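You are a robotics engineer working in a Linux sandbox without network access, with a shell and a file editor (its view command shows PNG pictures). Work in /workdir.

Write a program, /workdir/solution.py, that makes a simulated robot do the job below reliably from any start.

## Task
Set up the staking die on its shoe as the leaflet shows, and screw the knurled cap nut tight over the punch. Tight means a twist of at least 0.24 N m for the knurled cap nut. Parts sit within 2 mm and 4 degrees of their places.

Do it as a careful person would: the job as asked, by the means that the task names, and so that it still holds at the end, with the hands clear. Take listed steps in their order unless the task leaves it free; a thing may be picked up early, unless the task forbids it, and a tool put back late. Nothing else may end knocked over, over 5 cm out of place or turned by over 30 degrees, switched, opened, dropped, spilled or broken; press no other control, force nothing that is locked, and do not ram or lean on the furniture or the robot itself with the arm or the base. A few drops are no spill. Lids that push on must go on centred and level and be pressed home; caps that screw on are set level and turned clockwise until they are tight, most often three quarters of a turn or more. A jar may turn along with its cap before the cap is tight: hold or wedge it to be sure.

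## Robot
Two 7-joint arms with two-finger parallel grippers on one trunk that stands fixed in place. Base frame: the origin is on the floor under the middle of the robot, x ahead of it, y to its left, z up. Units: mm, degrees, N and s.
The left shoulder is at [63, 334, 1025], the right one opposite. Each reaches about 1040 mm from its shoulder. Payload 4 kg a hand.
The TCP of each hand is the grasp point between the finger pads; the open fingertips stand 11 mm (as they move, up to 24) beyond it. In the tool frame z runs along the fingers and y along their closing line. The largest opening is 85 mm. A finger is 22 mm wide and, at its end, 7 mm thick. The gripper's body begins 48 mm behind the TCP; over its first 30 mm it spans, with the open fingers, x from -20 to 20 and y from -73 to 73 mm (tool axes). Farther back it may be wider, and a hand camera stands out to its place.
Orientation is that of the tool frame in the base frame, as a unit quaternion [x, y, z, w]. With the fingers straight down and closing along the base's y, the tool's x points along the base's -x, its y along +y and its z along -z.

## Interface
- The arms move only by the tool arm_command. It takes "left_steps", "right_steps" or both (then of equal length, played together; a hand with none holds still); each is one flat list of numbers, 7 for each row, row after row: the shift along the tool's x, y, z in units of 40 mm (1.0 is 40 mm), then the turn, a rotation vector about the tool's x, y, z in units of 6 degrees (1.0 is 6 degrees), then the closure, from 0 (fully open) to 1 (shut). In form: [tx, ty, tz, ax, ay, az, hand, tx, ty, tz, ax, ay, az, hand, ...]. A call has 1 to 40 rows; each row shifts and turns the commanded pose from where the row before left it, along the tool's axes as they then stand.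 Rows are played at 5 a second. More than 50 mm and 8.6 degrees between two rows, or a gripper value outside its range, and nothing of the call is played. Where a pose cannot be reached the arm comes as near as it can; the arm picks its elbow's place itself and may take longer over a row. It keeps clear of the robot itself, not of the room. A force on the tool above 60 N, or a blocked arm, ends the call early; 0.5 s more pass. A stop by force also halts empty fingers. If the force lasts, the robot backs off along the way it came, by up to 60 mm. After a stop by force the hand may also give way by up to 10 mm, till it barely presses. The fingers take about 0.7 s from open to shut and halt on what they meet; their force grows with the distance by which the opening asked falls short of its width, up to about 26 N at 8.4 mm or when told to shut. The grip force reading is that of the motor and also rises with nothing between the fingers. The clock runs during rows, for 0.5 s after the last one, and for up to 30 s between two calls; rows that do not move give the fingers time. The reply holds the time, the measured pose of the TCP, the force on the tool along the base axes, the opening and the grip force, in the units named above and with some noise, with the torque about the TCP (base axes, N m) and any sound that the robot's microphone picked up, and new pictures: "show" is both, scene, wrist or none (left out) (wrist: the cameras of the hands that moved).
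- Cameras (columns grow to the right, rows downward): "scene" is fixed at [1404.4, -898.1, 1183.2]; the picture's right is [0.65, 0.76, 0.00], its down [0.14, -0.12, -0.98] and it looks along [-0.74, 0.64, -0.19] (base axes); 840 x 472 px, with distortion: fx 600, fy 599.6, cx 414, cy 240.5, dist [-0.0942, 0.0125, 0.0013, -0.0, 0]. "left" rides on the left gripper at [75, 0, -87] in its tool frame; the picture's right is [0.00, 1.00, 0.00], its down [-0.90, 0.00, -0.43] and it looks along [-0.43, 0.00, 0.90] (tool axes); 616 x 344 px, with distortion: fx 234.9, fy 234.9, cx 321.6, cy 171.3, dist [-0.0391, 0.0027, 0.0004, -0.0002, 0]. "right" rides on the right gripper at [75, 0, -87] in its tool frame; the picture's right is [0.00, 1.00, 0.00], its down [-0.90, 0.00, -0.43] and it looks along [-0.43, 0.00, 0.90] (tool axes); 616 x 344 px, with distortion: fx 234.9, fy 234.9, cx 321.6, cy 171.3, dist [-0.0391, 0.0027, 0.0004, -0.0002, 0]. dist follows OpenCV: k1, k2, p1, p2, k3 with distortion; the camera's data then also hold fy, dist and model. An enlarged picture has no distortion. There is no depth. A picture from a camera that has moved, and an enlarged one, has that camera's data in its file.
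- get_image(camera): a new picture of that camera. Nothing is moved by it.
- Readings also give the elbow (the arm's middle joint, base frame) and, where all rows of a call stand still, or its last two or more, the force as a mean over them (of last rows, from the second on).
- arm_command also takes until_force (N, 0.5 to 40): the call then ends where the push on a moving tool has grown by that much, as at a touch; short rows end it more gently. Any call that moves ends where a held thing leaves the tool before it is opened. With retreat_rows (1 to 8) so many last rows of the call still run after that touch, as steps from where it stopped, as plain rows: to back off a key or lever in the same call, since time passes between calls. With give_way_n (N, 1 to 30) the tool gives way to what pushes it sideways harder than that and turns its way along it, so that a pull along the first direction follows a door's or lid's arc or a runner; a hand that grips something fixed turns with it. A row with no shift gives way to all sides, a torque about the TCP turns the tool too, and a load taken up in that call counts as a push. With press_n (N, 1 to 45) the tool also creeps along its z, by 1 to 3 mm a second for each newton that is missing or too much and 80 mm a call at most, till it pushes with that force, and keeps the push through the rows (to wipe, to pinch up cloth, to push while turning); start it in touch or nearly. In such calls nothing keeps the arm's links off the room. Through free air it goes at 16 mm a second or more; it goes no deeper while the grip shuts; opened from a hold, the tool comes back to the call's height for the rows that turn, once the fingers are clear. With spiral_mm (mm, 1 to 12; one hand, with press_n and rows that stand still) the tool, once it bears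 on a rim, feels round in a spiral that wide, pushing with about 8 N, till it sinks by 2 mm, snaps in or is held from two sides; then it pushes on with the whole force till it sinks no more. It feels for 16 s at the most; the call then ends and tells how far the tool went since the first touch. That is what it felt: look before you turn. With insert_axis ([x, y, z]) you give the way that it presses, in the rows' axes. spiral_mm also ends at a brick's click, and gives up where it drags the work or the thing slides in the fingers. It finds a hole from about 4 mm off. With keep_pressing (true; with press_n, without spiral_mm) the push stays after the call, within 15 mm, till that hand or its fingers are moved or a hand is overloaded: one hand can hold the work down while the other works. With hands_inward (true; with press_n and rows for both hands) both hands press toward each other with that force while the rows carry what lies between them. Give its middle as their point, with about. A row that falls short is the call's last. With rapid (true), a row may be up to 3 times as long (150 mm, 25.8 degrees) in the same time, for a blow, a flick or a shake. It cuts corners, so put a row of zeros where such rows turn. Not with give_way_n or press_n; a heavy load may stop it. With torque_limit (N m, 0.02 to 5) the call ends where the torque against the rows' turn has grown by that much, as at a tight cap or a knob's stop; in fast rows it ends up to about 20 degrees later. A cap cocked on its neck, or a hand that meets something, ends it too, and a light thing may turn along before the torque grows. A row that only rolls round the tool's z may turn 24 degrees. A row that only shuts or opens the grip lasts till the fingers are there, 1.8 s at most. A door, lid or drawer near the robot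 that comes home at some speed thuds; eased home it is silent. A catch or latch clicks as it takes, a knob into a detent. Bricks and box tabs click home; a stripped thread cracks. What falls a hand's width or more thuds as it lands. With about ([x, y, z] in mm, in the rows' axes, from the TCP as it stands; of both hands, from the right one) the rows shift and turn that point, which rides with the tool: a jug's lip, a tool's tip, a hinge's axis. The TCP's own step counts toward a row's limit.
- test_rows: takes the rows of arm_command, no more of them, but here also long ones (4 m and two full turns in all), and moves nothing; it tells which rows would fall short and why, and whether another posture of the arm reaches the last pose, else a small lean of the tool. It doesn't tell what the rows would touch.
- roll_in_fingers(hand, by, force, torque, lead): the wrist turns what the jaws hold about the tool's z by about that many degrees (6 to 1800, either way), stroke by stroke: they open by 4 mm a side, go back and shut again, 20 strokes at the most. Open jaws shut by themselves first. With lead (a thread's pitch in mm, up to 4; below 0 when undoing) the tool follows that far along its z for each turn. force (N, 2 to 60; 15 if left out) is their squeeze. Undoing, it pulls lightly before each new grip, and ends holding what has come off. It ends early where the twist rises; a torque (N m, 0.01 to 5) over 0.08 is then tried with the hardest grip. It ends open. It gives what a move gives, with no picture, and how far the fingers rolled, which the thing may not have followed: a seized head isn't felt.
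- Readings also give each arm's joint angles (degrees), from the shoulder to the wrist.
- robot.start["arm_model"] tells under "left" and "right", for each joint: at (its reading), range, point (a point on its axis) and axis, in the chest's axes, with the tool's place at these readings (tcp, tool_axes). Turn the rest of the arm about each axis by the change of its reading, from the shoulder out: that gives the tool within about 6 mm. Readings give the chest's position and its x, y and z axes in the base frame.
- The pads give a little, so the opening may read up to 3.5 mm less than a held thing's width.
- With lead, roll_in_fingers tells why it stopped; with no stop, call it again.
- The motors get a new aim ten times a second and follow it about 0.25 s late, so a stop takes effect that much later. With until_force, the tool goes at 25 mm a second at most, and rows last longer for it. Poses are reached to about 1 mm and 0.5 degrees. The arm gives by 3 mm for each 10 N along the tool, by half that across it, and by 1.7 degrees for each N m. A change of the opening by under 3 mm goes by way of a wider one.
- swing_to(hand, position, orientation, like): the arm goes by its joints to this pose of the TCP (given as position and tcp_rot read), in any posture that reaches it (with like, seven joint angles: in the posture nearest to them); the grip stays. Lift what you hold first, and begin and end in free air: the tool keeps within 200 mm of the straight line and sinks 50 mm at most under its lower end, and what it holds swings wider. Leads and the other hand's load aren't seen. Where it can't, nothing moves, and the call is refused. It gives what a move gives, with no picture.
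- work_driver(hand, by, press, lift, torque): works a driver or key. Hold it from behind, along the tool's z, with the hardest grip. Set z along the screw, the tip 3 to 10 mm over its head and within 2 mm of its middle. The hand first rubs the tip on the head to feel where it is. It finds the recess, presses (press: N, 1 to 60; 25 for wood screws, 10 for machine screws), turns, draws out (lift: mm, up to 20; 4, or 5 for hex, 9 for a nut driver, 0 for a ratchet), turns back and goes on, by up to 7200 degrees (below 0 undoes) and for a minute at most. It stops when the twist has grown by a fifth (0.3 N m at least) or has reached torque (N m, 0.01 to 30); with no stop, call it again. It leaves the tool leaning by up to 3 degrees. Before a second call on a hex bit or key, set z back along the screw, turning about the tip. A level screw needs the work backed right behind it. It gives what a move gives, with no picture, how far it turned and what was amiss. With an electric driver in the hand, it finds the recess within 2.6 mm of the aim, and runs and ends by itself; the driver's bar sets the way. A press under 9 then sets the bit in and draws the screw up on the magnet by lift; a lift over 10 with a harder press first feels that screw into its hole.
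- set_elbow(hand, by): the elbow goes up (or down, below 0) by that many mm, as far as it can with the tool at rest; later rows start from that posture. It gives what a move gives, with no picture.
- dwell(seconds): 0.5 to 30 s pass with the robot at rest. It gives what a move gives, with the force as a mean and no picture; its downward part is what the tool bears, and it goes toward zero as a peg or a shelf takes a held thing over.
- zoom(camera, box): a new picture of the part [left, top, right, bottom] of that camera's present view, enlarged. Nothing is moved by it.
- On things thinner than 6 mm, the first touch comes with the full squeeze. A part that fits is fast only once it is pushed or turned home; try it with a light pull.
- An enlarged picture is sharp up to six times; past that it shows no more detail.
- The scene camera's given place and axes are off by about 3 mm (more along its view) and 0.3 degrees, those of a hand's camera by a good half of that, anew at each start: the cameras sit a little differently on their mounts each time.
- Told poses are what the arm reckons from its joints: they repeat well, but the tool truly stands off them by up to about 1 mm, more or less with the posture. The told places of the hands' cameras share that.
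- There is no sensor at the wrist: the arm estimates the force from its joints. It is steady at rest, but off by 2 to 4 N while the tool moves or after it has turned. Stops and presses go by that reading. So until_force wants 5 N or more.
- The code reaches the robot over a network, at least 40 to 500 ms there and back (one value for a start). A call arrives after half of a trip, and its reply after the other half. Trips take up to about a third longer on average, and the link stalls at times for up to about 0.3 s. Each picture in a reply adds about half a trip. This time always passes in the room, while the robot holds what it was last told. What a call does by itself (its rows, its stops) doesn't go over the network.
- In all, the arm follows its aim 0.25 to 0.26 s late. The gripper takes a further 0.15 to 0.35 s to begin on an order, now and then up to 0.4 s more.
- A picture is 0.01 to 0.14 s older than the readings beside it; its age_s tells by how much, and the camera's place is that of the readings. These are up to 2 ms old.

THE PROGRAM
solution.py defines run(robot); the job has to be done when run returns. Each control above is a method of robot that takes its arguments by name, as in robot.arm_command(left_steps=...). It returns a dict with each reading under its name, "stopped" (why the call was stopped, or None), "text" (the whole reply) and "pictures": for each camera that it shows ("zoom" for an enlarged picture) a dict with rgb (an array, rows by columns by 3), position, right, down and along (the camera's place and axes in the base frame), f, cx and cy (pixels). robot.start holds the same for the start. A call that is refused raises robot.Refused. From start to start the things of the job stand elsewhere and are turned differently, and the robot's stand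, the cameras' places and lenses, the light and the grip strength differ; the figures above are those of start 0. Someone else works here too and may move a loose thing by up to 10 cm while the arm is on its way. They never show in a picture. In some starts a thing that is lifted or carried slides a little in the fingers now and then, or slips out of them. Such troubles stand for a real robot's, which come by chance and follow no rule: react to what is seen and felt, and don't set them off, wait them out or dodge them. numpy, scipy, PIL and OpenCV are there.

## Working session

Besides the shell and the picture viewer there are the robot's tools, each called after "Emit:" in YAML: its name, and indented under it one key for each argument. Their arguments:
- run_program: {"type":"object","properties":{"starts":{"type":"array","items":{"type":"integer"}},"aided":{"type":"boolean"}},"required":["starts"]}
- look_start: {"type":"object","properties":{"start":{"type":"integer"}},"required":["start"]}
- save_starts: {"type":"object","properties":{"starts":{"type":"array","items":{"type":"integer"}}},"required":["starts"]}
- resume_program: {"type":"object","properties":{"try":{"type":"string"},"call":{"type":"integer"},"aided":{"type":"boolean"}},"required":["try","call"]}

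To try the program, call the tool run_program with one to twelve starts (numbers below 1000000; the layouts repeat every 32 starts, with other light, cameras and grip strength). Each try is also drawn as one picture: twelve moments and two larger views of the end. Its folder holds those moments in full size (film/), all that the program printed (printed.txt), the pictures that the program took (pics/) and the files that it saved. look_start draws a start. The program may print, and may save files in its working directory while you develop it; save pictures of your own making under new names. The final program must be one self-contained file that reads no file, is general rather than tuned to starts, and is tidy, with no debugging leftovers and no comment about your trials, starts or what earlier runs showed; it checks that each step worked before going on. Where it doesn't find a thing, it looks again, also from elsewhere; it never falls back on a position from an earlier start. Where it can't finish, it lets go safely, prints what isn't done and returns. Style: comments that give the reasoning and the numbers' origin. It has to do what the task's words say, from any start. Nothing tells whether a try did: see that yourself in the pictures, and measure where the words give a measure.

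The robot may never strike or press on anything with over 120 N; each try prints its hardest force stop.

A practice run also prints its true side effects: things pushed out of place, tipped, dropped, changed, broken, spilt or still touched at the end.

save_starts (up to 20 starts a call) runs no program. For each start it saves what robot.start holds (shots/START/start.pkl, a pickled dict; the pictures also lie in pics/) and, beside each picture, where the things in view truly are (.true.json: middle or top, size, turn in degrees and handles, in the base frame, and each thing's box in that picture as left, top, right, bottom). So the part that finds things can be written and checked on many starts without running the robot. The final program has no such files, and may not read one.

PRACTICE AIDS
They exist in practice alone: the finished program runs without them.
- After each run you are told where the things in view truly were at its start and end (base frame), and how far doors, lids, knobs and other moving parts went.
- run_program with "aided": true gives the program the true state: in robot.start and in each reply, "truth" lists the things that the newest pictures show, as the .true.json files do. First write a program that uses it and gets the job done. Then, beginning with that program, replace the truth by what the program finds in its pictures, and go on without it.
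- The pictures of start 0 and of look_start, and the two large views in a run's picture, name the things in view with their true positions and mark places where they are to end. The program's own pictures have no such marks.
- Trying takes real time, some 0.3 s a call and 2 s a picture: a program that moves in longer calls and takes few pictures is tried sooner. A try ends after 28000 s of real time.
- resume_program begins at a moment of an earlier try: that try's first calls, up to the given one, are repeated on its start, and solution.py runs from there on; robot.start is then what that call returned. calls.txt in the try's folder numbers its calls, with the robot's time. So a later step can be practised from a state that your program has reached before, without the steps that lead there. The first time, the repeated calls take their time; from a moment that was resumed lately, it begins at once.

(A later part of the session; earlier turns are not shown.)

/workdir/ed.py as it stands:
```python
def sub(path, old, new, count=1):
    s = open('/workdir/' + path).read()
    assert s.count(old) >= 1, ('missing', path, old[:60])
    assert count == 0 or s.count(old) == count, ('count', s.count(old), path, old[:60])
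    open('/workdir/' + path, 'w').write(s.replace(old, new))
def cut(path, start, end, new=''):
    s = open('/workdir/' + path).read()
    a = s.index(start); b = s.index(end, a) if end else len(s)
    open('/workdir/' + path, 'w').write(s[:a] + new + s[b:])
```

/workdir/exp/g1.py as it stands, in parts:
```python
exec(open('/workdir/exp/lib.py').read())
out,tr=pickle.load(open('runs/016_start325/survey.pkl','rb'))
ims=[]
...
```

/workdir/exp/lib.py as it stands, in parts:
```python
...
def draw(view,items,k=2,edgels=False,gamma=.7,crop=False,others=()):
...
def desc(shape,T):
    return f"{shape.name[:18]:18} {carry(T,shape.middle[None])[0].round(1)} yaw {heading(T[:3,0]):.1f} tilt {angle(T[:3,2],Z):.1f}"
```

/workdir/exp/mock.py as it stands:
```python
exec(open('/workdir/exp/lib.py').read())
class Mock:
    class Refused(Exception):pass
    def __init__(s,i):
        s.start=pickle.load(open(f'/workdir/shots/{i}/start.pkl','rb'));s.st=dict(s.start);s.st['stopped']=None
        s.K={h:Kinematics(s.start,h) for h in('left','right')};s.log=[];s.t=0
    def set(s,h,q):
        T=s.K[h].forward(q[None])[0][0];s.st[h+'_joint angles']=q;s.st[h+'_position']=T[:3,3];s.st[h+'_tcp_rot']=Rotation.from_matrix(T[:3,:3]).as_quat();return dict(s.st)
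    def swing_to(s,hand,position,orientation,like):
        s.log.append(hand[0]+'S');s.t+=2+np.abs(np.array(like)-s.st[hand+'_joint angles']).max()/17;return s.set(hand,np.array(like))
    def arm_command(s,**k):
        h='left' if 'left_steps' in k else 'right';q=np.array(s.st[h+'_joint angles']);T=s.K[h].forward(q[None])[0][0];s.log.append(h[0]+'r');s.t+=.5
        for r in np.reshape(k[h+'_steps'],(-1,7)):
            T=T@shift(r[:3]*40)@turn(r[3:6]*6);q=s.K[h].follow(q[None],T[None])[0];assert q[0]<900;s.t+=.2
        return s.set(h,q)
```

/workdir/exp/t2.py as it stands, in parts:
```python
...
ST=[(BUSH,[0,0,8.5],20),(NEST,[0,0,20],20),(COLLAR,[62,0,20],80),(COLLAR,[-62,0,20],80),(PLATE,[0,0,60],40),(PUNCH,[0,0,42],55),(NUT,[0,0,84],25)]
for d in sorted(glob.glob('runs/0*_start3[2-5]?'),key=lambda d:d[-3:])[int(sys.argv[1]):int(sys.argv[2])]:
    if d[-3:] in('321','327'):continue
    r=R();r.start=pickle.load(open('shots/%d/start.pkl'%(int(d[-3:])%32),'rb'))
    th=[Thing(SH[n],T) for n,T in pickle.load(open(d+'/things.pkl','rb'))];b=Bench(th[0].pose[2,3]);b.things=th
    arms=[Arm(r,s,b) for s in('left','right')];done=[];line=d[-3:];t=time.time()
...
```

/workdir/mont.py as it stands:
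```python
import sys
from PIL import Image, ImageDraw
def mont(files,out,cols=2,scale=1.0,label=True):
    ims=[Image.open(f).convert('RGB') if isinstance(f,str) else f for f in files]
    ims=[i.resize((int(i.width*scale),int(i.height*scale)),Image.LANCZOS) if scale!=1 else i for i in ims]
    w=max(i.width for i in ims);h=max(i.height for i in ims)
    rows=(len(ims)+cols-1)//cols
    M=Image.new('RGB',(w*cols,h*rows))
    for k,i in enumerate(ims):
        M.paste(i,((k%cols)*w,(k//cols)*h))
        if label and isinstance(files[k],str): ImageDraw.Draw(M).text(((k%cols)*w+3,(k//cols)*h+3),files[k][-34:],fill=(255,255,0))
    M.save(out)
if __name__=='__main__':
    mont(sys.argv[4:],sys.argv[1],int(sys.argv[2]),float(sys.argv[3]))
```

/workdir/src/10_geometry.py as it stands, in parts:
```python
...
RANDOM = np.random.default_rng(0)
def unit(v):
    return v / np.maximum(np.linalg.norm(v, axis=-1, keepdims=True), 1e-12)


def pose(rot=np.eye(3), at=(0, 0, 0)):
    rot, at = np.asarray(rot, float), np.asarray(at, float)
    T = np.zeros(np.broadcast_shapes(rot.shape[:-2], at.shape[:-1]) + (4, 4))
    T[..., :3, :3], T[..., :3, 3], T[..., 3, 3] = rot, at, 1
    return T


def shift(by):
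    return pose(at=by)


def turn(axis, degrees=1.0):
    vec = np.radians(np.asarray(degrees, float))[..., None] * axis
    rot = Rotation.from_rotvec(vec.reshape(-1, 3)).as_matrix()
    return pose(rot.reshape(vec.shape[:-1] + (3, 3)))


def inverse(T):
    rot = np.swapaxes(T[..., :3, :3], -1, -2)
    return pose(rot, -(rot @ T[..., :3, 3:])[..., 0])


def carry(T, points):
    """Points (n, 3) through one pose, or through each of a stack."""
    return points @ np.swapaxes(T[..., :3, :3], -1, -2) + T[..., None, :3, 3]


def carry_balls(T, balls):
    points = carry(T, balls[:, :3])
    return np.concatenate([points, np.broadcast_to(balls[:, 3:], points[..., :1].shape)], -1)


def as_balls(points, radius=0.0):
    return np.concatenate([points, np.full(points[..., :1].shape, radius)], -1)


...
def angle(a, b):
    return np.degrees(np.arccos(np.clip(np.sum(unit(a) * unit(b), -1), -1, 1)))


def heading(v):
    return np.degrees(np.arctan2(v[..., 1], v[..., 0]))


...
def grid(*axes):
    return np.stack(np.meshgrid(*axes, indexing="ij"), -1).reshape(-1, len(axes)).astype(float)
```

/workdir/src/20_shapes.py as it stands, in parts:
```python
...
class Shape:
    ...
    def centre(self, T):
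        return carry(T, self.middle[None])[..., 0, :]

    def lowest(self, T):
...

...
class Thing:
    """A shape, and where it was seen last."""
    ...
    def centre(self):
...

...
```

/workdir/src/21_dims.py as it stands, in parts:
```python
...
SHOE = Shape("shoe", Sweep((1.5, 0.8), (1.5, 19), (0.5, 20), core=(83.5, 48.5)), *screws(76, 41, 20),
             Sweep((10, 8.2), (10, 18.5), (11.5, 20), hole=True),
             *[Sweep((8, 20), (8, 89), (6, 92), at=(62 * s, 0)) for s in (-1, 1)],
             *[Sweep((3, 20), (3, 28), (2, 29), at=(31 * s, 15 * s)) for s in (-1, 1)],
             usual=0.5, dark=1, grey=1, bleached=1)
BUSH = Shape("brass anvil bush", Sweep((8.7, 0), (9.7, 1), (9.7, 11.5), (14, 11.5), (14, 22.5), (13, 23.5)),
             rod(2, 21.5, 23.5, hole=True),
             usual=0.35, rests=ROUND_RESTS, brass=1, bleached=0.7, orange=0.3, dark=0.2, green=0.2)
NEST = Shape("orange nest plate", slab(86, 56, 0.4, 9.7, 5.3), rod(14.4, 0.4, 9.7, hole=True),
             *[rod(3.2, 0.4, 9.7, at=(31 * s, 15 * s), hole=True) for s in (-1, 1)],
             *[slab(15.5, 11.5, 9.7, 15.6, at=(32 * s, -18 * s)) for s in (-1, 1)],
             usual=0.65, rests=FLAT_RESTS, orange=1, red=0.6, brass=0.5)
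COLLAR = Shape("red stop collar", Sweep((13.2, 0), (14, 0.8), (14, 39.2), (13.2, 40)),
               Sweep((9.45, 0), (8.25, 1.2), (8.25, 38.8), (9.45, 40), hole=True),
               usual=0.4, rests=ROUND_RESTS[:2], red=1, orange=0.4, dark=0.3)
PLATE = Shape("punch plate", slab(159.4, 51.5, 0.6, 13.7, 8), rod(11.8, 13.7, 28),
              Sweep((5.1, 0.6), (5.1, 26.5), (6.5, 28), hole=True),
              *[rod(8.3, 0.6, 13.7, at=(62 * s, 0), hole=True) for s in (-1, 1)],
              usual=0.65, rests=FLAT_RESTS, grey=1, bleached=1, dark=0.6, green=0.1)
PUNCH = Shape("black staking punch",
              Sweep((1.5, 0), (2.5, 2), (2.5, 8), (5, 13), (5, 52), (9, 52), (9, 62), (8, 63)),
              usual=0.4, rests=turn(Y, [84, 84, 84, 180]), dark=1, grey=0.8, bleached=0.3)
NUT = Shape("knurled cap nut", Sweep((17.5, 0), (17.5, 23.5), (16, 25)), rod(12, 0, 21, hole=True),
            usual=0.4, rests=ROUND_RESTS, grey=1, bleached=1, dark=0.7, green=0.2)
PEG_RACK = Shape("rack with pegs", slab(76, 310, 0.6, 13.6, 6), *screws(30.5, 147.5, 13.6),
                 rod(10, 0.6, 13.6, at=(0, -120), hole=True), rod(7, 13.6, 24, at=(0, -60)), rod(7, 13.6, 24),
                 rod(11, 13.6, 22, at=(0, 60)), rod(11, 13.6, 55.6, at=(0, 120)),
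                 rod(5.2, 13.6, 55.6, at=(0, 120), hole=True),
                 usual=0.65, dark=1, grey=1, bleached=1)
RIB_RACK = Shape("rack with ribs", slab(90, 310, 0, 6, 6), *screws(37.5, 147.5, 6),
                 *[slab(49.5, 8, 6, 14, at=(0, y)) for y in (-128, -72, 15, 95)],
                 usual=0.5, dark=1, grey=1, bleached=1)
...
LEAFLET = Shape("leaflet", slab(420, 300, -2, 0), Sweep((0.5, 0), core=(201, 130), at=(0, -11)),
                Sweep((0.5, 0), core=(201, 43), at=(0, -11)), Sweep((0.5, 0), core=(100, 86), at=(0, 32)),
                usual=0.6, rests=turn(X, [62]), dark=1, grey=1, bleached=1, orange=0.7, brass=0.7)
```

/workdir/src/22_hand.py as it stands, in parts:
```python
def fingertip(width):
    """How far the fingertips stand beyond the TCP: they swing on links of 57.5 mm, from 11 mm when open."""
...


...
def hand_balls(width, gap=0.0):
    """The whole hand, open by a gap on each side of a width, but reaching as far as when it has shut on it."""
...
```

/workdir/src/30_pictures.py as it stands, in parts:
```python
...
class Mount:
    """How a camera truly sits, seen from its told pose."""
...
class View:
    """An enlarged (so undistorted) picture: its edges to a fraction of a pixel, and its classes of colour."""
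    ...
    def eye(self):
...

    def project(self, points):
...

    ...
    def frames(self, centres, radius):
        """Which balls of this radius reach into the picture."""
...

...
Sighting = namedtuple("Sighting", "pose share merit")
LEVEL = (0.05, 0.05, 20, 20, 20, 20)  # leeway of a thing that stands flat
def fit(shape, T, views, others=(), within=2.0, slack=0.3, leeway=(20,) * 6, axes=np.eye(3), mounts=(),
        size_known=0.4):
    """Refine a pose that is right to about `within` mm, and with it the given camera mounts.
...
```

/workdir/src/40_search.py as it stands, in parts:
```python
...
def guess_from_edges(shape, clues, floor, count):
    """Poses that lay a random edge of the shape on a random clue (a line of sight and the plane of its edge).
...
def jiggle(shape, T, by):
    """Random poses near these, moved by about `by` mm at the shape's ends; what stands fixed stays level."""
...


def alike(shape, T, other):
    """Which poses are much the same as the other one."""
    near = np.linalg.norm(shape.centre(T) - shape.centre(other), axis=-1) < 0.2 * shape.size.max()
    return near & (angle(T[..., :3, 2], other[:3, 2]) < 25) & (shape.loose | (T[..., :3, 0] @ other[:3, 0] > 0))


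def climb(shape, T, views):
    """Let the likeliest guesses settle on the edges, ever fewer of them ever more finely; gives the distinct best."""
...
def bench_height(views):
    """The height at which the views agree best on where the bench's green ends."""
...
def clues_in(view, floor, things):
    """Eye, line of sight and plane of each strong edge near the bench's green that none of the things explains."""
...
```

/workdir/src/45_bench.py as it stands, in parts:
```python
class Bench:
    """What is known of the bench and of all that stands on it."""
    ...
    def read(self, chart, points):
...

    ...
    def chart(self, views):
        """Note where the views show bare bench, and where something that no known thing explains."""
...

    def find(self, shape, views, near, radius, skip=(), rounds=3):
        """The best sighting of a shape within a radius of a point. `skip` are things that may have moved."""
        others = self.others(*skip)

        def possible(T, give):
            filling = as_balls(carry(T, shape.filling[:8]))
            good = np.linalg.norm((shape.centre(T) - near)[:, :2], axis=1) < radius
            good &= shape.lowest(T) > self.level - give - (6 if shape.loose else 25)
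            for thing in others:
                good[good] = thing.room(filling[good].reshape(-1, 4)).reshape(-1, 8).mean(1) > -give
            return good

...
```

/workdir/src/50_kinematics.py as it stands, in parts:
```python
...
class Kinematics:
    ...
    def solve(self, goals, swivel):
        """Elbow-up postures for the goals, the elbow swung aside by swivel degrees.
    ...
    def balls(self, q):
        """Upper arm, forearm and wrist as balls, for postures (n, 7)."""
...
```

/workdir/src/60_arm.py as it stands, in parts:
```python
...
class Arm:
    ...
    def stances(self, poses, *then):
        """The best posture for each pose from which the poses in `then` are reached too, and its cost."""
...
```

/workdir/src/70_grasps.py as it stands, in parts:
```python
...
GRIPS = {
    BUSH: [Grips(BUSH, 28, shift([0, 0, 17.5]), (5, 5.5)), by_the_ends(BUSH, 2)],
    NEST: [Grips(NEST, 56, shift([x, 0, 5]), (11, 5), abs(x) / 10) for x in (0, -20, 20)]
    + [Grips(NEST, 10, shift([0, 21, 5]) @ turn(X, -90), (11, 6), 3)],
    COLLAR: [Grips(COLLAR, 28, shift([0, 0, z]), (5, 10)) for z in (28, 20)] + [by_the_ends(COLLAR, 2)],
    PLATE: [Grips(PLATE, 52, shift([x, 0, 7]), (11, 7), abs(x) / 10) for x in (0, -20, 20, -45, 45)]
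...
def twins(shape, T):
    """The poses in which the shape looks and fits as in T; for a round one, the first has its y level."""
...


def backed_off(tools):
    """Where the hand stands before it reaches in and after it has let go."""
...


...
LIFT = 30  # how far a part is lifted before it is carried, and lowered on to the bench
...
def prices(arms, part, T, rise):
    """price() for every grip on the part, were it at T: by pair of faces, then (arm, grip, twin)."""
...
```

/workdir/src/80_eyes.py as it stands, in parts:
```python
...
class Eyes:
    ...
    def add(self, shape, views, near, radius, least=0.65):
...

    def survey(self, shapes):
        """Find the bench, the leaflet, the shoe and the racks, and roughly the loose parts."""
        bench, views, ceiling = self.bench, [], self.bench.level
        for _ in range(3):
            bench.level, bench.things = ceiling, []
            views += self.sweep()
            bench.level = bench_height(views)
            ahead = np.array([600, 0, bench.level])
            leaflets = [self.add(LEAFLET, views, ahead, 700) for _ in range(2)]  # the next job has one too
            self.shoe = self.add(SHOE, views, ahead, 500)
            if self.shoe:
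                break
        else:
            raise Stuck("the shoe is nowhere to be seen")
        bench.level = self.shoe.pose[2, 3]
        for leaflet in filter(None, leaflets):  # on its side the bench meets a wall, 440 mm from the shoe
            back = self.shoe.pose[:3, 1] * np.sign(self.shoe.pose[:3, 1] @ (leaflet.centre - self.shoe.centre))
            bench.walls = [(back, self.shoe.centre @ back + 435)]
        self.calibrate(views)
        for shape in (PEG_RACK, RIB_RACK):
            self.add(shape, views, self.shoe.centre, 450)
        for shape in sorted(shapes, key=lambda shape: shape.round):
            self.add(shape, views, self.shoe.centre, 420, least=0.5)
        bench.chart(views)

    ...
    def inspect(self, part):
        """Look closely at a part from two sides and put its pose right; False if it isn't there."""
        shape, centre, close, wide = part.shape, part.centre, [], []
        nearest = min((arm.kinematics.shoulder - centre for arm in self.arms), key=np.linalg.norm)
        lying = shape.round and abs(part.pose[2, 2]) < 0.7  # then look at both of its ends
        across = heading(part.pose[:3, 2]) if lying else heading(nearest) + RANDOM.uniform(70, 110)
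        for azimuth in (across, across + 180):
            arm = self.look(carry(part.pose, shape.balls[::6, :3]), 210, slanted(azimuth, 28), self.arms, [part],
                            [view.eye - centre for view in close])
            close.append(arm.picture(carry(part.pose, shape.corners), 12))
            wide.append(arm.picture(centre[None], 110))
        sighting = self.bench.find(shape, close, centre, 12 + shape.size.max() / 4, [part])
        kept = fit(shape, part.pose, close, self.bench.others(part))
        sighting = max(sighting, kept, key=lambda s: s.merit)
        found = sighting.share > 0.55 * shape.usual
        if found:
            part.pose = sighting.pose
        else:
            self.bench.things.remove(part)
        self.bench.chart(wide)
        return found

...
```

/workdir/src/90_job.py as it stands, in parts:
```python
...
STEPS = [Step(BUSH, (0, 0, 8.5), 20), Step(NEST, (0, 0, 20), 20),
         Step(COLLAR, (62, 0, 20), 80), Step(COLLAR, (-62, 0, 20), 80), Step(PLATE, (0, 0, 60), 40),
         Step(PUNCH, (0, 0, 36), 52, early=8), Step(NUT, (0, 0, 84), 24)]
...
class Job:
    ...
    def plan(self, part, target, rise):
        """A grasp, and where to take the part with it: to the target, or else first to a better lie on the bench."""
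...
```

```bash
cd /workdir && python3 - <<'EOF'
from ed import *
sub('src/45_bench.py',"""            for thing in others:
                good[good] =""","""            for thing in others:
                good &= thing.shape is not shape or ~alike(shape, T, thing.pose)
                good[good] =""")
EOF
cat > exp/t1.py <<'EOF'
exec(open('/workdir/exp/lib.py').read())
def load(d):
    out,tr=pickle.load(open(d+'/survey.pkl','rb'));M={'left':Mount(),'right':Mount()}
    return [View(p,M[h]) for k,h,r,p in out[:16]],tr,list(M.values())
for d in sorted(glob.glob('runs/0*_start3[2-5]?'),key=lambda d:d[-3:])[int(sys.argv[1]):int(sys.argv[2])]:
    t=time.time();views,tr,M=load(d);b=Bench(bench_height(views));near=np.array([600,0,b.level]);line=f'{d[-3:]} z{b.level}'
    for sh in [LEAFLET,LEAFLET,SHOE,PEG_RACK,RIB_RACK,NEST,PLATE,BUSH,COLLAR,COLLAR,PUNCH,NUT]:
        s=b.find(sh,views,near,700 if sh is LEAFLET else 430)
        if sh is SHOE:
            s=fit(sh,s.pose,[v for v in views if v.frames(sh.centre(s.pose),60)],b.things,within=3,mounts=M,leeway=LEVEL);near=s.pose[:3,3];b.level=near[2];line+=' %.1f'%b.level
        if s.pose is None:line+=' NONE';continue
        P=s.pose;e=[(np.linalg.norm(np.array(x['centre'])-sh.centre(P)).round(1),abs(x['tilt']-angle(P[:3,2],Z))) for x in tr if x['name']==sh.name]
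        line+=' |%s %.2f'%(sh.name.split()[0][:3]+sh.name.split()[-1][0],s.share)+(' %.0f/%.0f'%min(e) if e else '')
        if s.share>(.5 if sh.loose else .65)*sh.usual:b.things.append(Thing(sh,P))
    t1=time.time();b.chart(views);print(line,'t%.0f %.1f'%(t1-t,time.time()-t1),flush=True)
    im=np.zeros((*b.CELLS,3),'uint8');im[b.inland>0]=60;im[b.bare.reshape(b.CELLS)]=(0,140,0);im[b.strange.reshape(b.CELLS)]=(0,0,255)
    for h,dd in b.clutter:im[dd==0]=(255,255 if h<100 else 0,0)
    Image.fromarray(im).save(f'v/map{d[-3:]}.png');th=[(t.shape.name,t.pose) for t in b.things];b.things=[];pickle.dump((th,b.__dict__),open(d+'/things.pkl','wb'))
EOF
export OMP_NUM_THREADS=1; python3 exp/t1.py 0 6 > /tmp/1 & python3 exp/t1.py 6 12 > /tmp/2; wait; cat /tmp/1 /tmp/2; python3 mont.py v/a.png 6 0.7 v/map3*.png
```

```text
320 z746 |leal 0.61 28/62 |leal 0.43 112/62 739.4 |shos 0.51 |racp 0.68 |racr 0.50 |orap 0.54 4/10 |punp 0.76 2/0 |brab 0.37 1/1 |redc 0.46 1/0 |redc 0.40 2/0 |blap 0.47 2/0 |knun 0.37 4/6 t20 0.1
321 z750 |leal 0.54 29/62 |leal 0.41 511/62 741.9 |shos 0.49 |racp 0.66 |racr 0.46 |orap 0.66 2/0 |punp 0.74 2/1 |brab 0.32 4/3 |redc 0.45 3/1 |redc 0.43 3/0 |blap 0.43 3/0 |knun 0.34 3/2 t18 0.1
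322 z742 |leal 0.62 23/62 |leal 0.25 108/62 739.7 |shos 0.53 |racp 0.75 |racr 0.47 |orap 0.76 2/0 |punp 0.79 2/0 |brab 0.34 2/6 |redc 0.39 2/0 |redc 0.34 2/0 |blap 0.38 2/0 |knun 0.43 2/0 t19 0.1
323 z740 |leal 0.57 25/62 |leal 0.20 72/62 738.4 |shos 0.48 |racp 0.69 |racr 0.64 |orap 0.71 3/0 |punp 0.71 3/1 |brab 0.18 214/106 |redc 0.47 4/1 |redc 0.38 3/1 |blap 0.39 2/1 |knun 0.39 6/6 t18 0.1
324 z754 |leal 0.59 29/62 |leal 0.15 467/62 741.2 |shos 0.52 |racp 0.75 |racr 0.63 |orap 0.74 2/0 |punp 0.80 2/0 |brab 0.31 2/2 |redc 0.41 3/0 |redc 0.44 2/0 |blap 0.44 2/0 |knun 0.46 3/1 t18 0.1
325 z742 |leal 0.60 25/62 |leal 0.38 102/62 741.0 |shos 0.51 |racp 0.73 |racr 0.62 |orap 0.75 3/0 |punp 0.77 3/0 |brab 0.31 4/6 |redc 0.49 3/0 |redc 0.45 3/1 |blap 0.44 2/3 |knun 0.42 3/1 t18 0.1
326 z738 |leal 0.60 26/62 |leal 0.43 570/62 738.9 |shos 0.51 |racp 0.73 |racr 0.60 |orap 0.66 2/1 |punp 0.77 2/0 |brab 0.32 3/0 |redc 0.51 2/0 |redc 0.39 2/0 |blap 0.37 6/0 |knun 0.39 3/1 t19 0.1
327 z744 |leal 0.54 28/62 |leal 0.34 117/62 739.7 |shos 0.50 |racp 0.72 |racr 0.44 |orap 0.69 2/0 |punp 0.80 1/1 |brab 0.43 1/1 |redc 0.46 1/1 |redc 0.44 1/1 |blap 0.45 1/1 |knun 0.39 1/1 t18 0.1
328 z750 |leal 0.59 25/62 |leal 0.08 573/62 742.5 |shos 0.50 |racp 0.64 |racr 0.55 |orap 0.69 5/0 |punp 0.76 4/0 |brab 0.36 4/4 |redc 0.44 4/1 |redc 0.40 5/0 |blap 0.37 4/0 |knun 0.39 4/1 t18 0.1
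329 z746 |leal 0.54 26/62 |leal 0.37 105/62 740.8 |shos 0.50 |racp 0.68 |racr 0.49 |orap 0.77 2/0 |punp 0.77 2/0 |brab 0.20 1/5 |redc 0.49 2/0 |redc 0.42 2/1 |blap 0.34 4/2 |knun 0.50 1/121 t17 0.1
330 z740 |leal 0.60 28/62 |leal 0.19 500/62 737.1 |shos 0.52 |racp 0.72 |racr 0.51 |orap 0.75 4/0 |punp 0.80 4/0 |brab 0.35 3/4 |redc 0.50 4/0 |redc 0.43 4/1 |blap 0.46 5/1 |knun 0.40 4/2 t17 0.1
331 z742 |leal 0.62 24/62 |leal 0.42 111/62 737.3 |shos 0.51 |racp 0.69 |racr 0.56 |orap 0.70 4/1 |punp 0.77 4/1 |brab 0.24 3/2 |redc 0.45 3/0 |redc 0.27 4/0 |blap 0.42 3/1 |knun 0.42 4/0 t24 0.1
```

View /workdir/v/a.png

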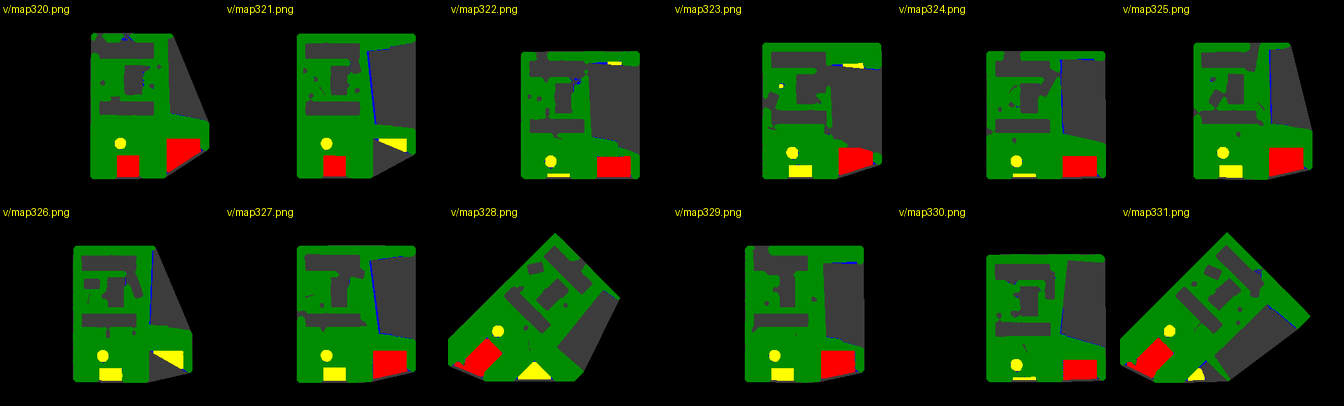

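```bash
cd /workdir && python3 - <<'EOF'
from ed import *
sub('src/80_eyes.py',"leaflets = [self.add(LEAFLET, views, ahead, 700) for _ in range(2)]  # the next job has one too","leaflet = self.add(LEAFLET, views, ahead, 700)")
sub('src/80_eyes.py',"for leaflet in filter(None, leaflets):","if leaflet:")
sub('exp/t1.py',"[LEAFLET,LEAFLET,","[LEAFLET,")
EOF
export OMP_NUM_THREADS=1; python3 exp/t1.py 0 6 > /tmp/1 & python3 exp/t1.py 6 12 > /tmp/2; wait
cat > exp/t2.py <<'EOF'
exec(open('/workdir/exp/mock.py').read())
SH={s.name:s for s in [SHOE,LEAFLET,PEG_RACK,RIB_RACK,PLATE,NEST,COLLAR,BUSH,NUT,PUNCH]}
def setup(i):
    d=glob.glob('/workdir/runs/0*_start%d'%(320+i))[0];th,bd=pickle.load(open(d+'/things.pkl','rb'))
    r=Mock(i);j=Job(r);b=j.bench;b.__dict__.update(bd);b.things=[Thing(SH[n],T) for n,T in th];S=j.eyes.shoe=b.things[1]
    back=S.pose[:3,1]*np.sign(S.pose[1,1]);b.walls=[(back,S.centre@back+435)];return j
if __name__=='__main__' and len(sys.argv)>2:
  for i in range(int(sys.argv[1]),int(sys.argv[2])):
    j=setup(i);done=[];line=str(i);t=time.time()
    for st in STEPS:
        p=[x for x in j.bench.things if x.shape is st.shape and x not in done];goal=j.eyes.shoe.pose@shift(st.place)
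        if not p: line+=' |absent';continue
        p=p[0]
        try:
            m,g,rise=j.plan(p,shift(st.early*Z)@goal,st.rise);G=inverse(p.pose)@m.tool
            line+=' |%.1f %s l%.0f th%.0f'%(m.cost,m.arm.side[0],angle(m.tool[:3,2],-Z),angle(G[:3,2],-Z))+(' STN' if rise==LIFT else '')
        except Mishap:line+=' |NONE'
        p.pose=goal;done.append(p)
    print(line,'t%.0f'%(time.time()-t))
EOF
python3 exp/t2.py 0 6 > /tmp/1 & python3 exp/t2.py 6 12 > /tmp/2; wait; cat /tmp/1 /tmp/2
cat > /tmp/a.py <<'EOF'
import pickle,json,glob
for i in range(32):
    th={}
    for f in glob.glob(f'shots/{i}/pics/*.true.json'):
        for t in json.load(open(f))['things']: th[t['name'],tuple(t['centre'])]=t
    print(i,' '.join('%s(%d,%d,%d y%d t%d)'%(t['name'].split()[-2 if 'nest' in t['name'] else -1][:4],*t['centre'],t['yaw'],t['tilt']) for t in th.values() if t['name'].endswith('punch') or (t['tilt']>3 and t['name']!='leaflet')))
EOF
python3 /tmp/a.py
```

```text
0 |1.4 l l1 th0 |10.2 l l16 th173 STN |0.5 r l7 th7 |0.3 r l1 th0 |0.9 r l0 th0 |1.2 l l9 th75 |0.6 l l7 th8 t50
1 |1.5 l l3 th0 |2.3 l l0 th0 |0.3 l l1 th0 |0.3 r l0 th0 |1.4 r l9 th0 |1.2 r l2 th82 |0.4 l l1 th0 t41
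2 |1.6 l l7 th0 |2.3 l l12 th0 |0.3 r l0 th0 |3.3 l l38 th128 |1.1 l l0 th0 |NONE |0.4 l l7 th7 t38
3 |5.5 r l29 th68 STN |2.6 l l0 th0 |0.5 l l1 th0 |5.0 l l23 th112 |1.1 l l3 th0 |2.8 r l25 th60 |0.7 l l2 th8 t23
4 |1.8 l l6 th7 |3.2 l l7 th0 |0.4 r l8 th7 |1.5 l l30 th30 |0.8 l l3 th0 |1.6 r l2 th82 |3.3 r l40 th52 t28
5 |1.4 l l1 th0 |2.4 r l0 th0 |0.6 l l7 th7 |1.2 l l22 th22 |3.1 r l0 th0 |1.2 l l6 th75 |0.5 r l1 th0 t26
6 |1.9 r l6 th0 |2.5 l l1 th0 |0.4 l l1 th0 |3.1 l l30 th120 |0.6 l l2 th0 |1.9 r l1 th83 |0.9 l l15 th15 t28
7 |3.9 r l18 th23 |NONE |0.6 l l8 th8 |0.4 r l1 th0 |NONE |1.3 r l1 th82 |0.4 r l2 th0 t44
8 |1.4 l l4 th0 |2.4 l l0 th0 |0.6 r l16 th15 |0.4 r l0 th0 |1.2 r l13 th0 |4.4 r l29 th113 STN |0.5 r l1 th0 t37
9 |1.6 r l4 th0 |4.1 l l16 th0 |0.3 l l0 th0 |0.4 l l8 th7 |5.8 l l22 th15 |2.6 l l15 th105 STN |1.6 r l11 th37 t36
10 |1.5 l l5 th0 |2.6 l l11 th0 |0.7 l l15 th15 |0.4 r l8 th7 |0.6 l l3 th0 |3.1 l l32 th52 |0.5 l l2 th0 t28
11 |1.7 l l11 th7 |2.7 l l1 th0 |0.8 r l0 th0 |0.4 r l1 th0 |1.0 l l7 th0 |2.1 r l15 th83 |0.4 l l0 th0 t38
0 nest(321,-37,755 y-13 t15) punc(613,56,747 y-178 t84)
1 plat(399,138,764 y15 t10) punc(578,-36,747 y-57 t84)
2 nest(400,-56,757 y18 t12) punc(842,25,747 y-20 t84) coll(694,-33,754 y91 t90) nut(508,-38,756 y-156 t12)
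3 punc(791,-27,747 y-19 t84) coll(800,274,754 y-89 t90)
4 nest(389,57,752 y-78 t7) punc(566,57,747 y-131 t84) nut(808,-64,758 y1 t90)
5 punc(659,197,747 y118 t84)
6 punc(598,-93,747 y79 t84) coll(802,13,754 y-90 t90)
7 bush(776,-34,753 y143 t7) plat(450,118,762 y-104 t15) punc(588,-108,747 y18 t84)
8 plat(412,91,767 y94 t13) punc(865,-136,747 y103 t84)
9 nest(345,-91,755 y104 t16) plat(445,18,762 y-92 t18) punc(785,116,753 y67 t98) nut(775,-129,760 y82 t30)
10 nest(472,62,759 y154 t11) punc(889,137,747 y-63 t84)
11 plat(516,171,766 y175 t8) punc(761,-152,747 y54 t84)
12 punc(624,223,747 y95 t84)
13 plat(351,226,767 y-107 t8) punc(448,273,747 y-44 t84)
14 nest(496,-105,758 y163 t12) plat(500,152,763 y13 t8) punc(710,-95,753 y-98 t97)
15 bush(668,-215,753 y-126 t8) punc(472,-59,747 y-4 t84)
16 plat(348,191,765 y111 t8) punc(618,172,754 y-93 t67) coll(605,-16,754 y-90 t90)
17 plat(409,-4,764 y-179 t7) punc(619,95,747 y3 t84) nut(688,-104,759 y87 t25)
18 plat(405,158,763 y-33 t8) punc(649,-84,747 y-160 t84)
19 nest(373,155,759 y-117 t11) punc(425,25,747 y-140 t84)
20 plat(337,38,758 y-109 t6) punc(597,-131,747 y104 t84)
21 bush(651,-93,753 y36 t8) nest(364,-42,758 y-66 t14) plat(513,128,767 y-19 t13) punc(678,-291,747 y-55 t84) nut(531,-184,758 y48 t90)
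22 nest(355,-81,756 y180 t18) plat(422,141,767 y38 t14) punc(630,-82,747 y65 t84)
23 nest(286,-111,752 y-86 t8) punc(765,81,747 y-91 t84)
24 plat(332,106,766 y132 t5) punc(681,-114,747 y-77 t84) coll(745,151,754 y89 t90)
25 nest(322,-85,762 y160 t17) punc(576,203,747 y109 t84)
26 punc(648,224,747 y72 t84)
27 bush(616,-125,753 y-41 t7) nest(329,-9,759 y153 t17) plat(476,185,763 y29 t16) punc(681,-9,747 y-179 t84)
28 nest(315,33,759 y-3 t13) punc(410,171,747 y13 t84)
29 nest(414,-112,759 y-104 t11) plat(445,96,765 y-122 t10) punc(657,-44,747 y-33 t84)
30 plat(433,34,765 y-102 t19) punc(479,166,747 y58 t84) coll(719,207,754 y-179 t90)
31 nest(437,-138,757 y73 t11) plat(494,126,765 y-139 t9) punc(709,179,747 y133 t84)
```

```bash
cd /workdir && cat > /tmp/a.py <<'EOF'
import sys;sys.argv=sys.argv[:1]
exec(open('/workdir/exp/t2.py').read())
ims=[]
for i,sh in ((0,NEST),(7,PLATE),(2,PUNCH),(9,NEST),(9,PLATE),(9,PUNCH)):
    j=setup(i);d=glob.glob('/workdir/runs/0*_start%d'%(320+i))[0];out,tr=pickle.load(open(d+'/survey.pkl','rb'))
    p=[x for x in j.bench.things if x.shape is sh][0];print(i,desc(sh,p.pose))
    vs=[View(o[3],Mount()) for o in out[:16]];v=min(vs,key=lambda v:np.linalg.norm((v.project(p.centre)-v.size/2)/v.size))
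    im=draw(v,[(sh,p.pose)],k=1);c=v.project(p.centre);im.crop((*(c-110),*(c+110))).resize((400,400)).save('v/x%d.png'%len(ims));ims.append(0)
EOF
OMP_NUM_THREADS=1 python3 /tmp/a.py; python3 mont.py v/a.png 4 0.8 v/x[0-5].png v/map327.png
```

```text
0 orange nest plate  [319.9 -34.8 749.2] yaw 166.5 tilt 165.2
7 punch plate        [451.3 117.4 761.9] yaw 76.0 tilt 15.6
2 black staking punc [843.4  25.1 746.5] yaw -35.3 tilt 84.0
9 orange nest plate  [347.1 -91.  755.8] yaw -76.2 tilt 15.6
9 punch plate        [446.8  17.6 763.4] yaw -92.5 tilt 17.5
9 black staking punc [787.7 115.2 749.1] yaw 56.1 tilt 89.6
```

View /workdir/v/a.png

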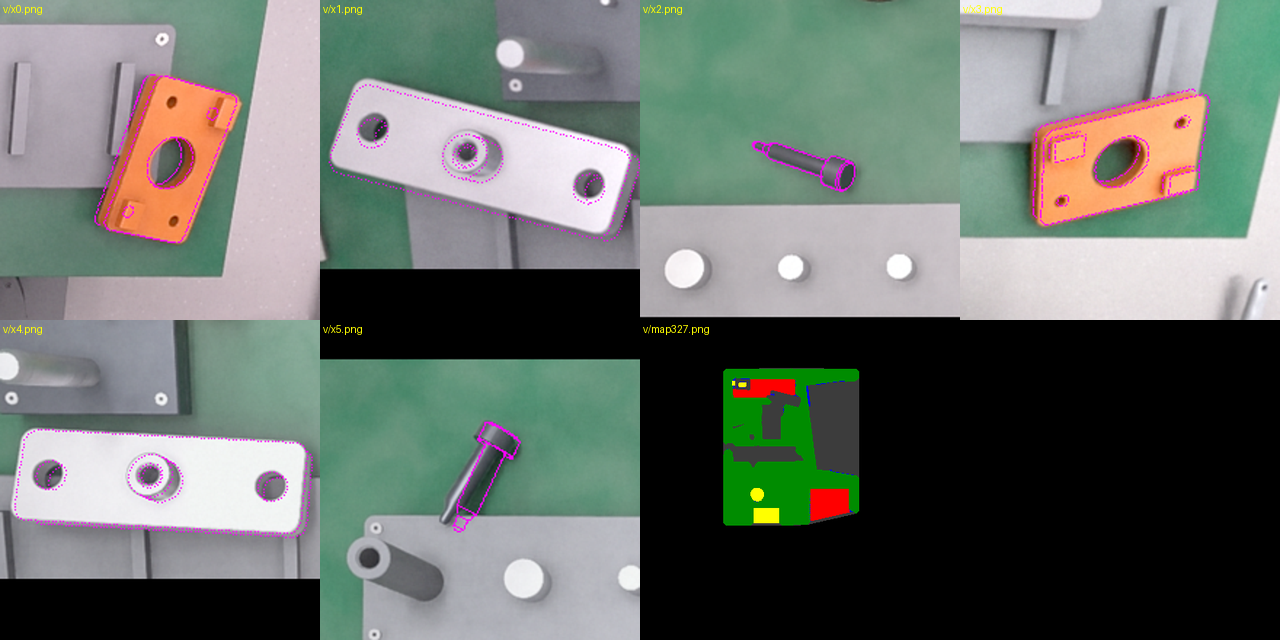

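```bash
cd /workdir && python3 - <<'EOF'
from ed import *
cut('src/45_bench.py',"    def find(",None,'''    def find(self, shape, views, near, radius, skip=(), hint=None):
        """The best sighting of a shape within a radius of a point. `skip` are things that may have moved.

        The search is random, so it goes on till a good sighting has stood for two more rounds.
        """
        others = self.others(*skip)

        def possible(T, give):
            filling = as_balls(carry(T, shape.filling[:8]))
            good = np.linalg.norm((shape.centre(T) - near)[:, :2], axis=1) < radius
            good &= shape.lowest(T) > self.level - give - (3 if shape.loose else 25)
            for thing in others:
                good &= thing.shape is not shape or ~alike(shape, T, thing.pose)
                good[good] = thing.room(filling[good].reshape(-1, 4)).reshape(-1, 8).mean(1) > -give
            return good

        def refine(T):
            framing = [view for view in views if view.frames(shape.centre(T), shape.size.max() / 3)]
            return fit(shape, T, framing, others, 1 + shape.step / 2, leeway=(20,) * 6 if shape.loose else LEVEL)

        clues = np.vstack([clues_in(view, self.level, others) for view in views])
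        aside = np.linalg.norm(np.cross(near - clues[:, :3], unit(clues[:, 3:6])), axis=1)
        clues = clues[aside < radius + shape.size.max() / 2]
        best = Sighting(None, 0.0, -1e9) if hint is None else refine(hint)
        sightings, stood = [best], 0
        for _ in range(7 if len(clues) > 10 else 0):
            guesses = guess_from_edges(shape, clues, self.level, min(4000 + 2 * len(clues), 16000))
            if best.share > 0 and stood == 0:
                guesses = turned_over(shape, best.pose)
            guesses = guesses[possible(guesses, 3)]
            if len(guesses):
                poses, scores = climb(shape, guesses, views)
                scores *= possible(poses, 1)
                sightings += map(refine, poses[scores > 0.7 * scores.max()][:4 if shape.loose else 2])
            clearest, before = max(sighting.share for sighting in sightings), best
            best = max((s for s in sightings if s.share >= 0.75 * clearest), key=lambda s: s.merit)
            stood = 0 if best.merit > 1.1 * before.merit + 5 else stood + 1
            if stood >= 2 and best.share > 0.85 * shape.usual:
                break
        return best


''')
sub('src/40_search.py',"def alike(",'''def turned_over(shape, T):
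    """Guesses round a pose that are turned over or end for end: such poses look much alike."""
    flips = turn(np.vstack([np.zeros(3), np.eye(3)]) if shape.loose else np.array([0 * Z, Z]), 180)
    if shape.round:
        flips = np.concatenate([flips, turn(turn(Z, np.arange(0, 360, 30))[:, :3, 0], 90)])
    poses = T @ shift(shape.middle) @ flips @ shift(-shape.middle)
    return jiggle(shape, poses[RANDOM.integers(len(poses), size=2000)], 3.0)


def alike(''')
sub('src/80_eyes.py',"""        sighting = self.bench.find(shape, close, centre, 12 + shape.size.max() / 4, [part])
        kept = fit(shape, part.pose, close, self.bench.others(part))
        sighting = max(sighting, kept, key=lambda s: s.merit)
""","""        sighting = self.bench.find(shape, close, centre, 12 + shape.size.max() / 4, [part], part.pose)
""")
EOF
export OMP_NUM_THREADS=1; python3 exp/t1.py 0 6 > /tmp/1 & python3 exp/t1.py 6 12 > /tmp/2; wait; cat /tmp/1 /tmp/2
cat > /tmp/a.py <<'EOF'
import sys;sys.argv=sys.argv[:1]
exec(open('/workdir/exp/t2.py').read())
j=setup(2);p=[x for x in j.bench.things if x.shape is PUNCH][0];g=GRIPS[PUNCH][0]
tools=(twins(PUNCH,p.pose)@g.poses[:,None]).reshape(-1,4,4);tools=tools[tools[:,2,2]<0]
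room=j.bench.room(carry_balls(tools,hand_balls(18,3.5)),[p]);tools=tools[room>1];print(len(tools))
a=j.arms[0];q=a.kinematics.solve(tools,0);r=a.kinematics.room(q);print(np.column_stack([tools[:,:3,2],r,q])[np.argsort(-r)[:8]])
print(a.stances(tools)[1].min(),a.stances(tools,backed_off(tools),shift(30*Z)@tools)[1].min(),[t[1].min() for t in prices(j.arms,p,p.pose,30)])
EOF
python3 /tmp/a.py
```

```text
320 z746 |leal 0.62 28/62 739.4 |shos 0.50 |racp 0.66 |racr 0.50 |orap 0.73 2/0 |punp 0.76 2/0 |brab 0.37 1/2 |redc 0.47 1/0 |redc 0.42 2/0 |blap 0.48 2/0 |knun 0.37 2/1 t29 0.1
321 z750 |leal 0.54 29/62 741.9 |shos 0.49 |racp 0.64 |racr 0.47 |orap 0.66 2/0 |punp 0.74 2/1 |brab 0.31 4/3 |redc 0.46 3/1 |redc 0.43 3/0 |blap 0.45 3/0 |knun 0.33 3/3 t31 0.1
322 z742 |leal 0.66 23/61 739.7 |shos 0.53 |racp 0.75 |racr 0.47 |orap 0.76 2/0 |punp 0.80 2/0 |brab 0.36 2/2 |redc 0.41 2/0 |redc 0.34 2/0 |blap 0.39 2/0 |knun 0.43 2/0 t31 0.1
323 z740 |leal 0.58 24/62 738.4 |shos 0.48 |racp 0.69 |racr 0.64 |orap 0.72 3/0 |punp 0.71 3/1 |brab 0.22 212/74 |redc 0.48 3/1 |redc 0.39 3/1 |blap 0.42 4/1 |knun 0.41 3/1 t31 0.1
324 z754 |leal 0.59 28/62 741.2 |shos 0.51 |racp 0.75 |racr 0.61 |orap 0.74 2/0 |punp 0.79 2/0 |brab 0.30 2/1 |redc 0.42 2/0 |redc 0.45 2/0 |blap 0.42 2/0 |knun 0.46 4/2 t30 0.1
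325 z742 |leal 0.60 25/62 741.0 |shos 0.51 |racp 0.72 |racr 0.62 |orap 0.75 3/0 |punp 0.79 3/0 |brab 0.31 4/6 |redc 0.49 3/1 |redc 0.45 3/1 |blap 0.44 2/3 |knun 0.41 3/1 t28 0.1
326 z738 |leal 0.60 26/62 738.7 |shos 0.51 |racp 0.73 |racr 0.66 |orap 0.65 2/1 |punp 0.78 2/0 |brab 0.32 2/3 |redc 0.52 2/180 |redc 0.40 2/0 |blap 0.36 2/0 |knun 0.40 3/1 t29 0.1
327 z744 |leal 0.55 28/62 739.7 |shos 0.51 |racp 0.72 |racr 0.39 |orap 0.69 2/0 |punp 0.80 1/1 |brab 0.43 1/0 |redc 0.46 1/1 |redc 0.45 1/1 |blap 0.46 1/1 |knun 0.39 1/1 t31 0.2
328 z750 |leal 0.62 23/61 742.4 |shos 0.50 |racp 0.66 |racr 0.55 |orap 0.70 5/0 |punp 0.76 4/0 |brab 0.38 4/4 |redc 0.43 4/179 |redc 0.41 5/180 |blap 0.40 4/0 |knun 0.41 4/1 t32 0.1
329 z746 |leal 0.54 26/62 740.8 |shos 0.51 |racp 0.68 |racr 0.48 |orap 0.77 2/0 |punp 0.77 2/0 |brab 0.22 2/3 |redc 0.48 2/179 |redc 0.43 2/179 |blap 0.41 2/0 |knun 0.56 2/0 t28 0.1
330 z740 |leal 0.60 28/62 737.1 |shos 0.52 |racp 0.70 |racr 0.58 |orap 0.75 4/0 |punp 0.80 4/0 |brab 0.35 4/1 |redc 0.50 5/0 |redc 0.43 5/1 |blap 0.46 5/1 |knun 0.41 4/2 t28 0.1
331 z742 |leal 0.65 24/61 737.4 |shos 0.51 |racp 0.63 |racr 0.56 |orap 0.70 4/1 |punp 0.75 4/1 |brab 0.25 3/1 |redc 0.48 3/0 |redc 0.33 4/0 |blap 0.45 3/1 |knun 0.42 4/0 t37 0.1
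6
[[  -0.36   -0.25   -0.9  -882.    999.    999.    999.    999.    999.    999.    999.  ]
 [  -0.32   -0.13   -0.94 -882.    999.    999.    999.    999.    999.    999.    999.  ]
 [  -0.28   -0.     -0.96 -882.    999.    999.    999.    999.    999.    999.    999.  ]
 [  -0.28   -0.     -0.96 -882.    999.    999.    999.    999.    999.    999.    999.  ]
 [  -0.32   -0.13   -0.94 -882.    999.    999.    999.    999.    999.    999.    999.  ]
 [  -0.36   -0.25   -0.9  -882.    999.    999.    999.    999.    999.    999.    999.  ]]
inf inf [np.float64(inf), np.float64(inf), np.float64(inf)]
```

```bash
cd /workdir && cat > /tmp/a.py <<'EOF'
import sys;sys.argv=sys.argv[:1]
exec(open('/workdir/exp/t2.py').read())
j=setup(2);p=[x for x in j.bench.things if x.shape is PUNCH][0];print([desc(t.shape,t.pose) for t in j.bench.things]);print([(h,j.bench.read(d,p.centre)) for h,d in j.bench.clutter],PUNCH.lowest(p.pose),j.bench.level)
ims=[]
for i,sh,at in ((7,RIB_RACK,[400,20,746]),(3,BUSH,None),(3,BUSH,'t'),(9,BUSH,None)):
    j=setup(i);d=glob.glob('/workdir/runs/0*_start%d'%(320+i))[0];out,tr=pickle.load(open(d+'/survey.pkl','rb'))
    p=[x for x in j.bench.things if x.shape is sh][0];print(i,desc(sh,p.pose))
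    c=p.centre if at is None else np.array([x['centre'] for x in tr if x['name']==sh.name][0] if at=='t' else at)
    vs=[View(o[3],Mount()) for o in out[:16]];v=min(vs,key=lambda v:np.linalg.norm((v.project(c)-v.size/2)/v.size))
    im=draw(v,[(sh,p.pose)] if i==7 else [],k=1);c=v.project(c);k=300 if i==7 else 60;im.crop((*(c-k),*(c+k))).resize((400,400)).save('v/x%d.png'%len(ims));ims.append(0)
    print(v.rgb[int(c[1]),int(c[0])-3])
EOF
OMP_NUM_THREADS=1 python3 /tmp/a.py; python3 mont.py v/a.png 3 0.8 v/x[0-3].png v/map327.png v/map322.png
```

```text
['leaflet            [623.3 279.5 875.7] yaw 3.0 tilt 61.3', 'shoe               [616.6  55.  786.1] yaw -180.0 tilt 0.1', 'rack with pegs     [776.7  20.  767.5] yaw 0.1 tilt 0.1', 'rack with ribs     [452.2  20.1 746.5] yaw -0.0 tilt 0.0', 'orange nest plate  [402.3 -56.3 757.5] yaw -161.8 tilt 12.1', 'punch plate        [468.8  82.1 768.4] yaw -130.5 tilt 0.4', 'brass anvil bush   [ 608.7 -132.3  751.8] yaw 51.8 tilt 1.9', 'red stop collar    [621.7 -80.1 760.1] yaw 112.3 tilt 0.4', 'red stop collar    [696.3 -33.3 754.6] yaw -95.2 tilt 90.1', 'black staking punc [843.4  25.1 746.5] yaw 75.7 tilt 84.0', 'knurled cap nut    [509.9 -38.1 756.8] yaw -95.3 tilt 12.1']
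[(42, np.float64(107.70329614269008)), (270, np.float64(254.02362094891885))] 739.6048064158203 739.6987544807146
7 rack with ribs     [400.8  19.7 746.1] yaw -0.2 tilt 0.0
[129 125 134]
3 brass anvil bush   [ 696.2 -113.4  825. ] yaw 33.7 tilt 74.4
[255 255 179]
3 brass anvil bush   [ 696.2 -113.4  825. ] yaw 33.7 tilt 74.4
[236 229 196]
9 brass anvil bush   [551.4 -14.6 752.9] yaw 148.7 tilt 2.8
[255 255 251]
```

View /workdir/v/a.png

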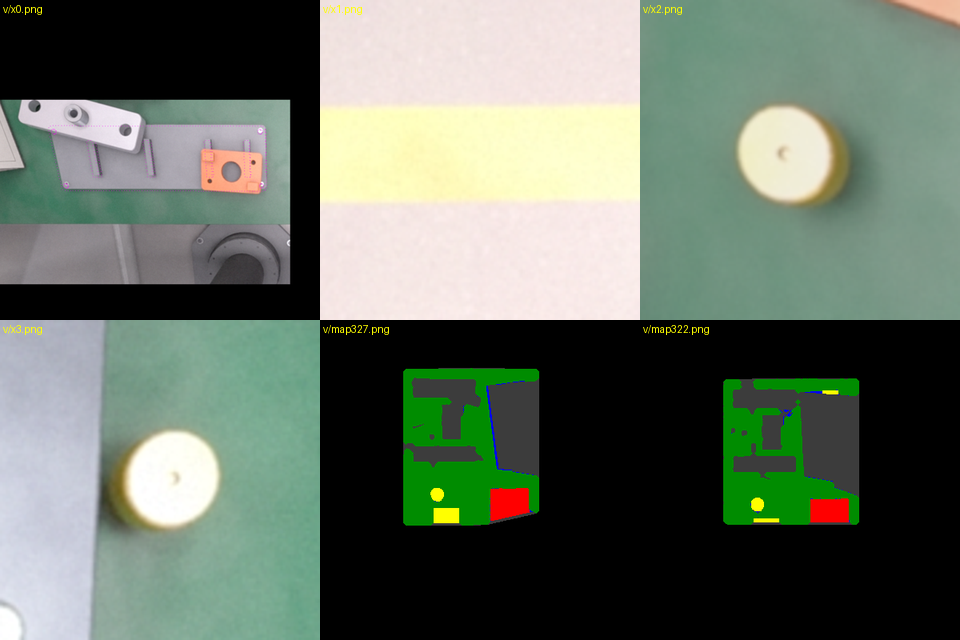

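```bash
cd /workdir && python3 - <<'EOF'
from ed import *
sub('src/21_dims.py',"brass=1, bleached=0.7, orange=0.3,","brass=1, bleached=0.7, grey=0.5, orange=0.3,")
sub('src/45_bench.py',"""            return good

""","""            good[good] = self.room(carry_balls(T[good], shape.balls[::8]), skip) < 20  # nothing floats
            return good

""")
EOF
cat > /tmp/a.py <<'EOF'
import sys;sys.argv=sys.argv[:1]
exec(open('/workdir/exp/t2.py').read())
for i in (2,8,10):
  j=setup(i);p=[x for x in j.bench.things if x.shape is PUNCH][0];print(i,heading(p.pose[:3,2]))
  T0=twins(PUNCH,p.pose)[0]
  for w,z in((18,57),(10,37)):
   for offs in([0],[-7,0,7]):
    P=grid(np.arange(-40,41,2.5),np.arange(40,141,5),offs);roll,lean,off=P.T
    tools=T0@turn(Z,roll)@shift([0,0,z])@turn(Y,lean+180)@shift(np.outer(off,X)+(1-fingertip(w))*Z)
    room=j.bench.room(carry_balls(tools,hand_balls(w,3)),[p])
    for a in j.arms:
        c=a.stances(tools,backed_off(tools),shift(30*Z)@tools)[1];k=np.where(np.isfinite(c),room,-99).argmax();print(' ',w,len(offs),a.side,P[k],room[k].round(1),c[k].round(1),end='')
    print()
EOF
OMP_NUM_THREADS=1 python3 /tmp/a.py
```

```text
2 -110.44118347581342
  18 1 left [ 25. 115.   0.] -3.1 1.5  18 1 right [-7.5 40.   0. ] -2.9 1.6
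  18 3 left [22.5 95.  -7. ] -0.9 0.7  18 3 right [-5. 40. -7.] 0.1 1.1
  10 1 left [22.5 85.   0. ] 1.2 0.7  10 1 right [ 2.5 50.   0. ] 0.9 1.6
  10 3 left [20. 90.  7.] 1.8 2.0  10 3 right [ 0. 45. -7.] 5.1 1.5
8 13.635804078173981
  18 1 left [-25. 120.   0.] -6.0 1.7  18 1 right [  0. 110.   0.] 1.9 0.5
  18 3 left [-20. 130.   7.] -1.3 1.5  18 3 right [  0. 110.   7.] 5.0 0.8
  10 1 left [-17.5 125.    0. ] -5.8 2.0  10 1 right [  0. 105.   0.] 0.4 0.9
  10 3 left [-17.5 130.    7. ] -1.5 1.1  10 3 right [  0. 105.   7.] 3.0 1.4
10 -153.1918172444823
  18 1 left [ 2.5 60.   0. ] 3.5 1.7  18 1 right [-2.5 45.   0. ] 1.4 1.2
  18 3 left [ 0. 55. -7.] 6.9 1.2  18 3 right [ 0. 45. -7.] 6.5 1.5
  10 1 left [ 2.5 55.   0. ] 1.0 1.2  10 1 right [10. 40.  0.] -4.5 1.0
  10 3 left [ 0. 50. -7.] 4.8 0.9  10 3 right [10. 40. -7.] -2.1 1.3
```

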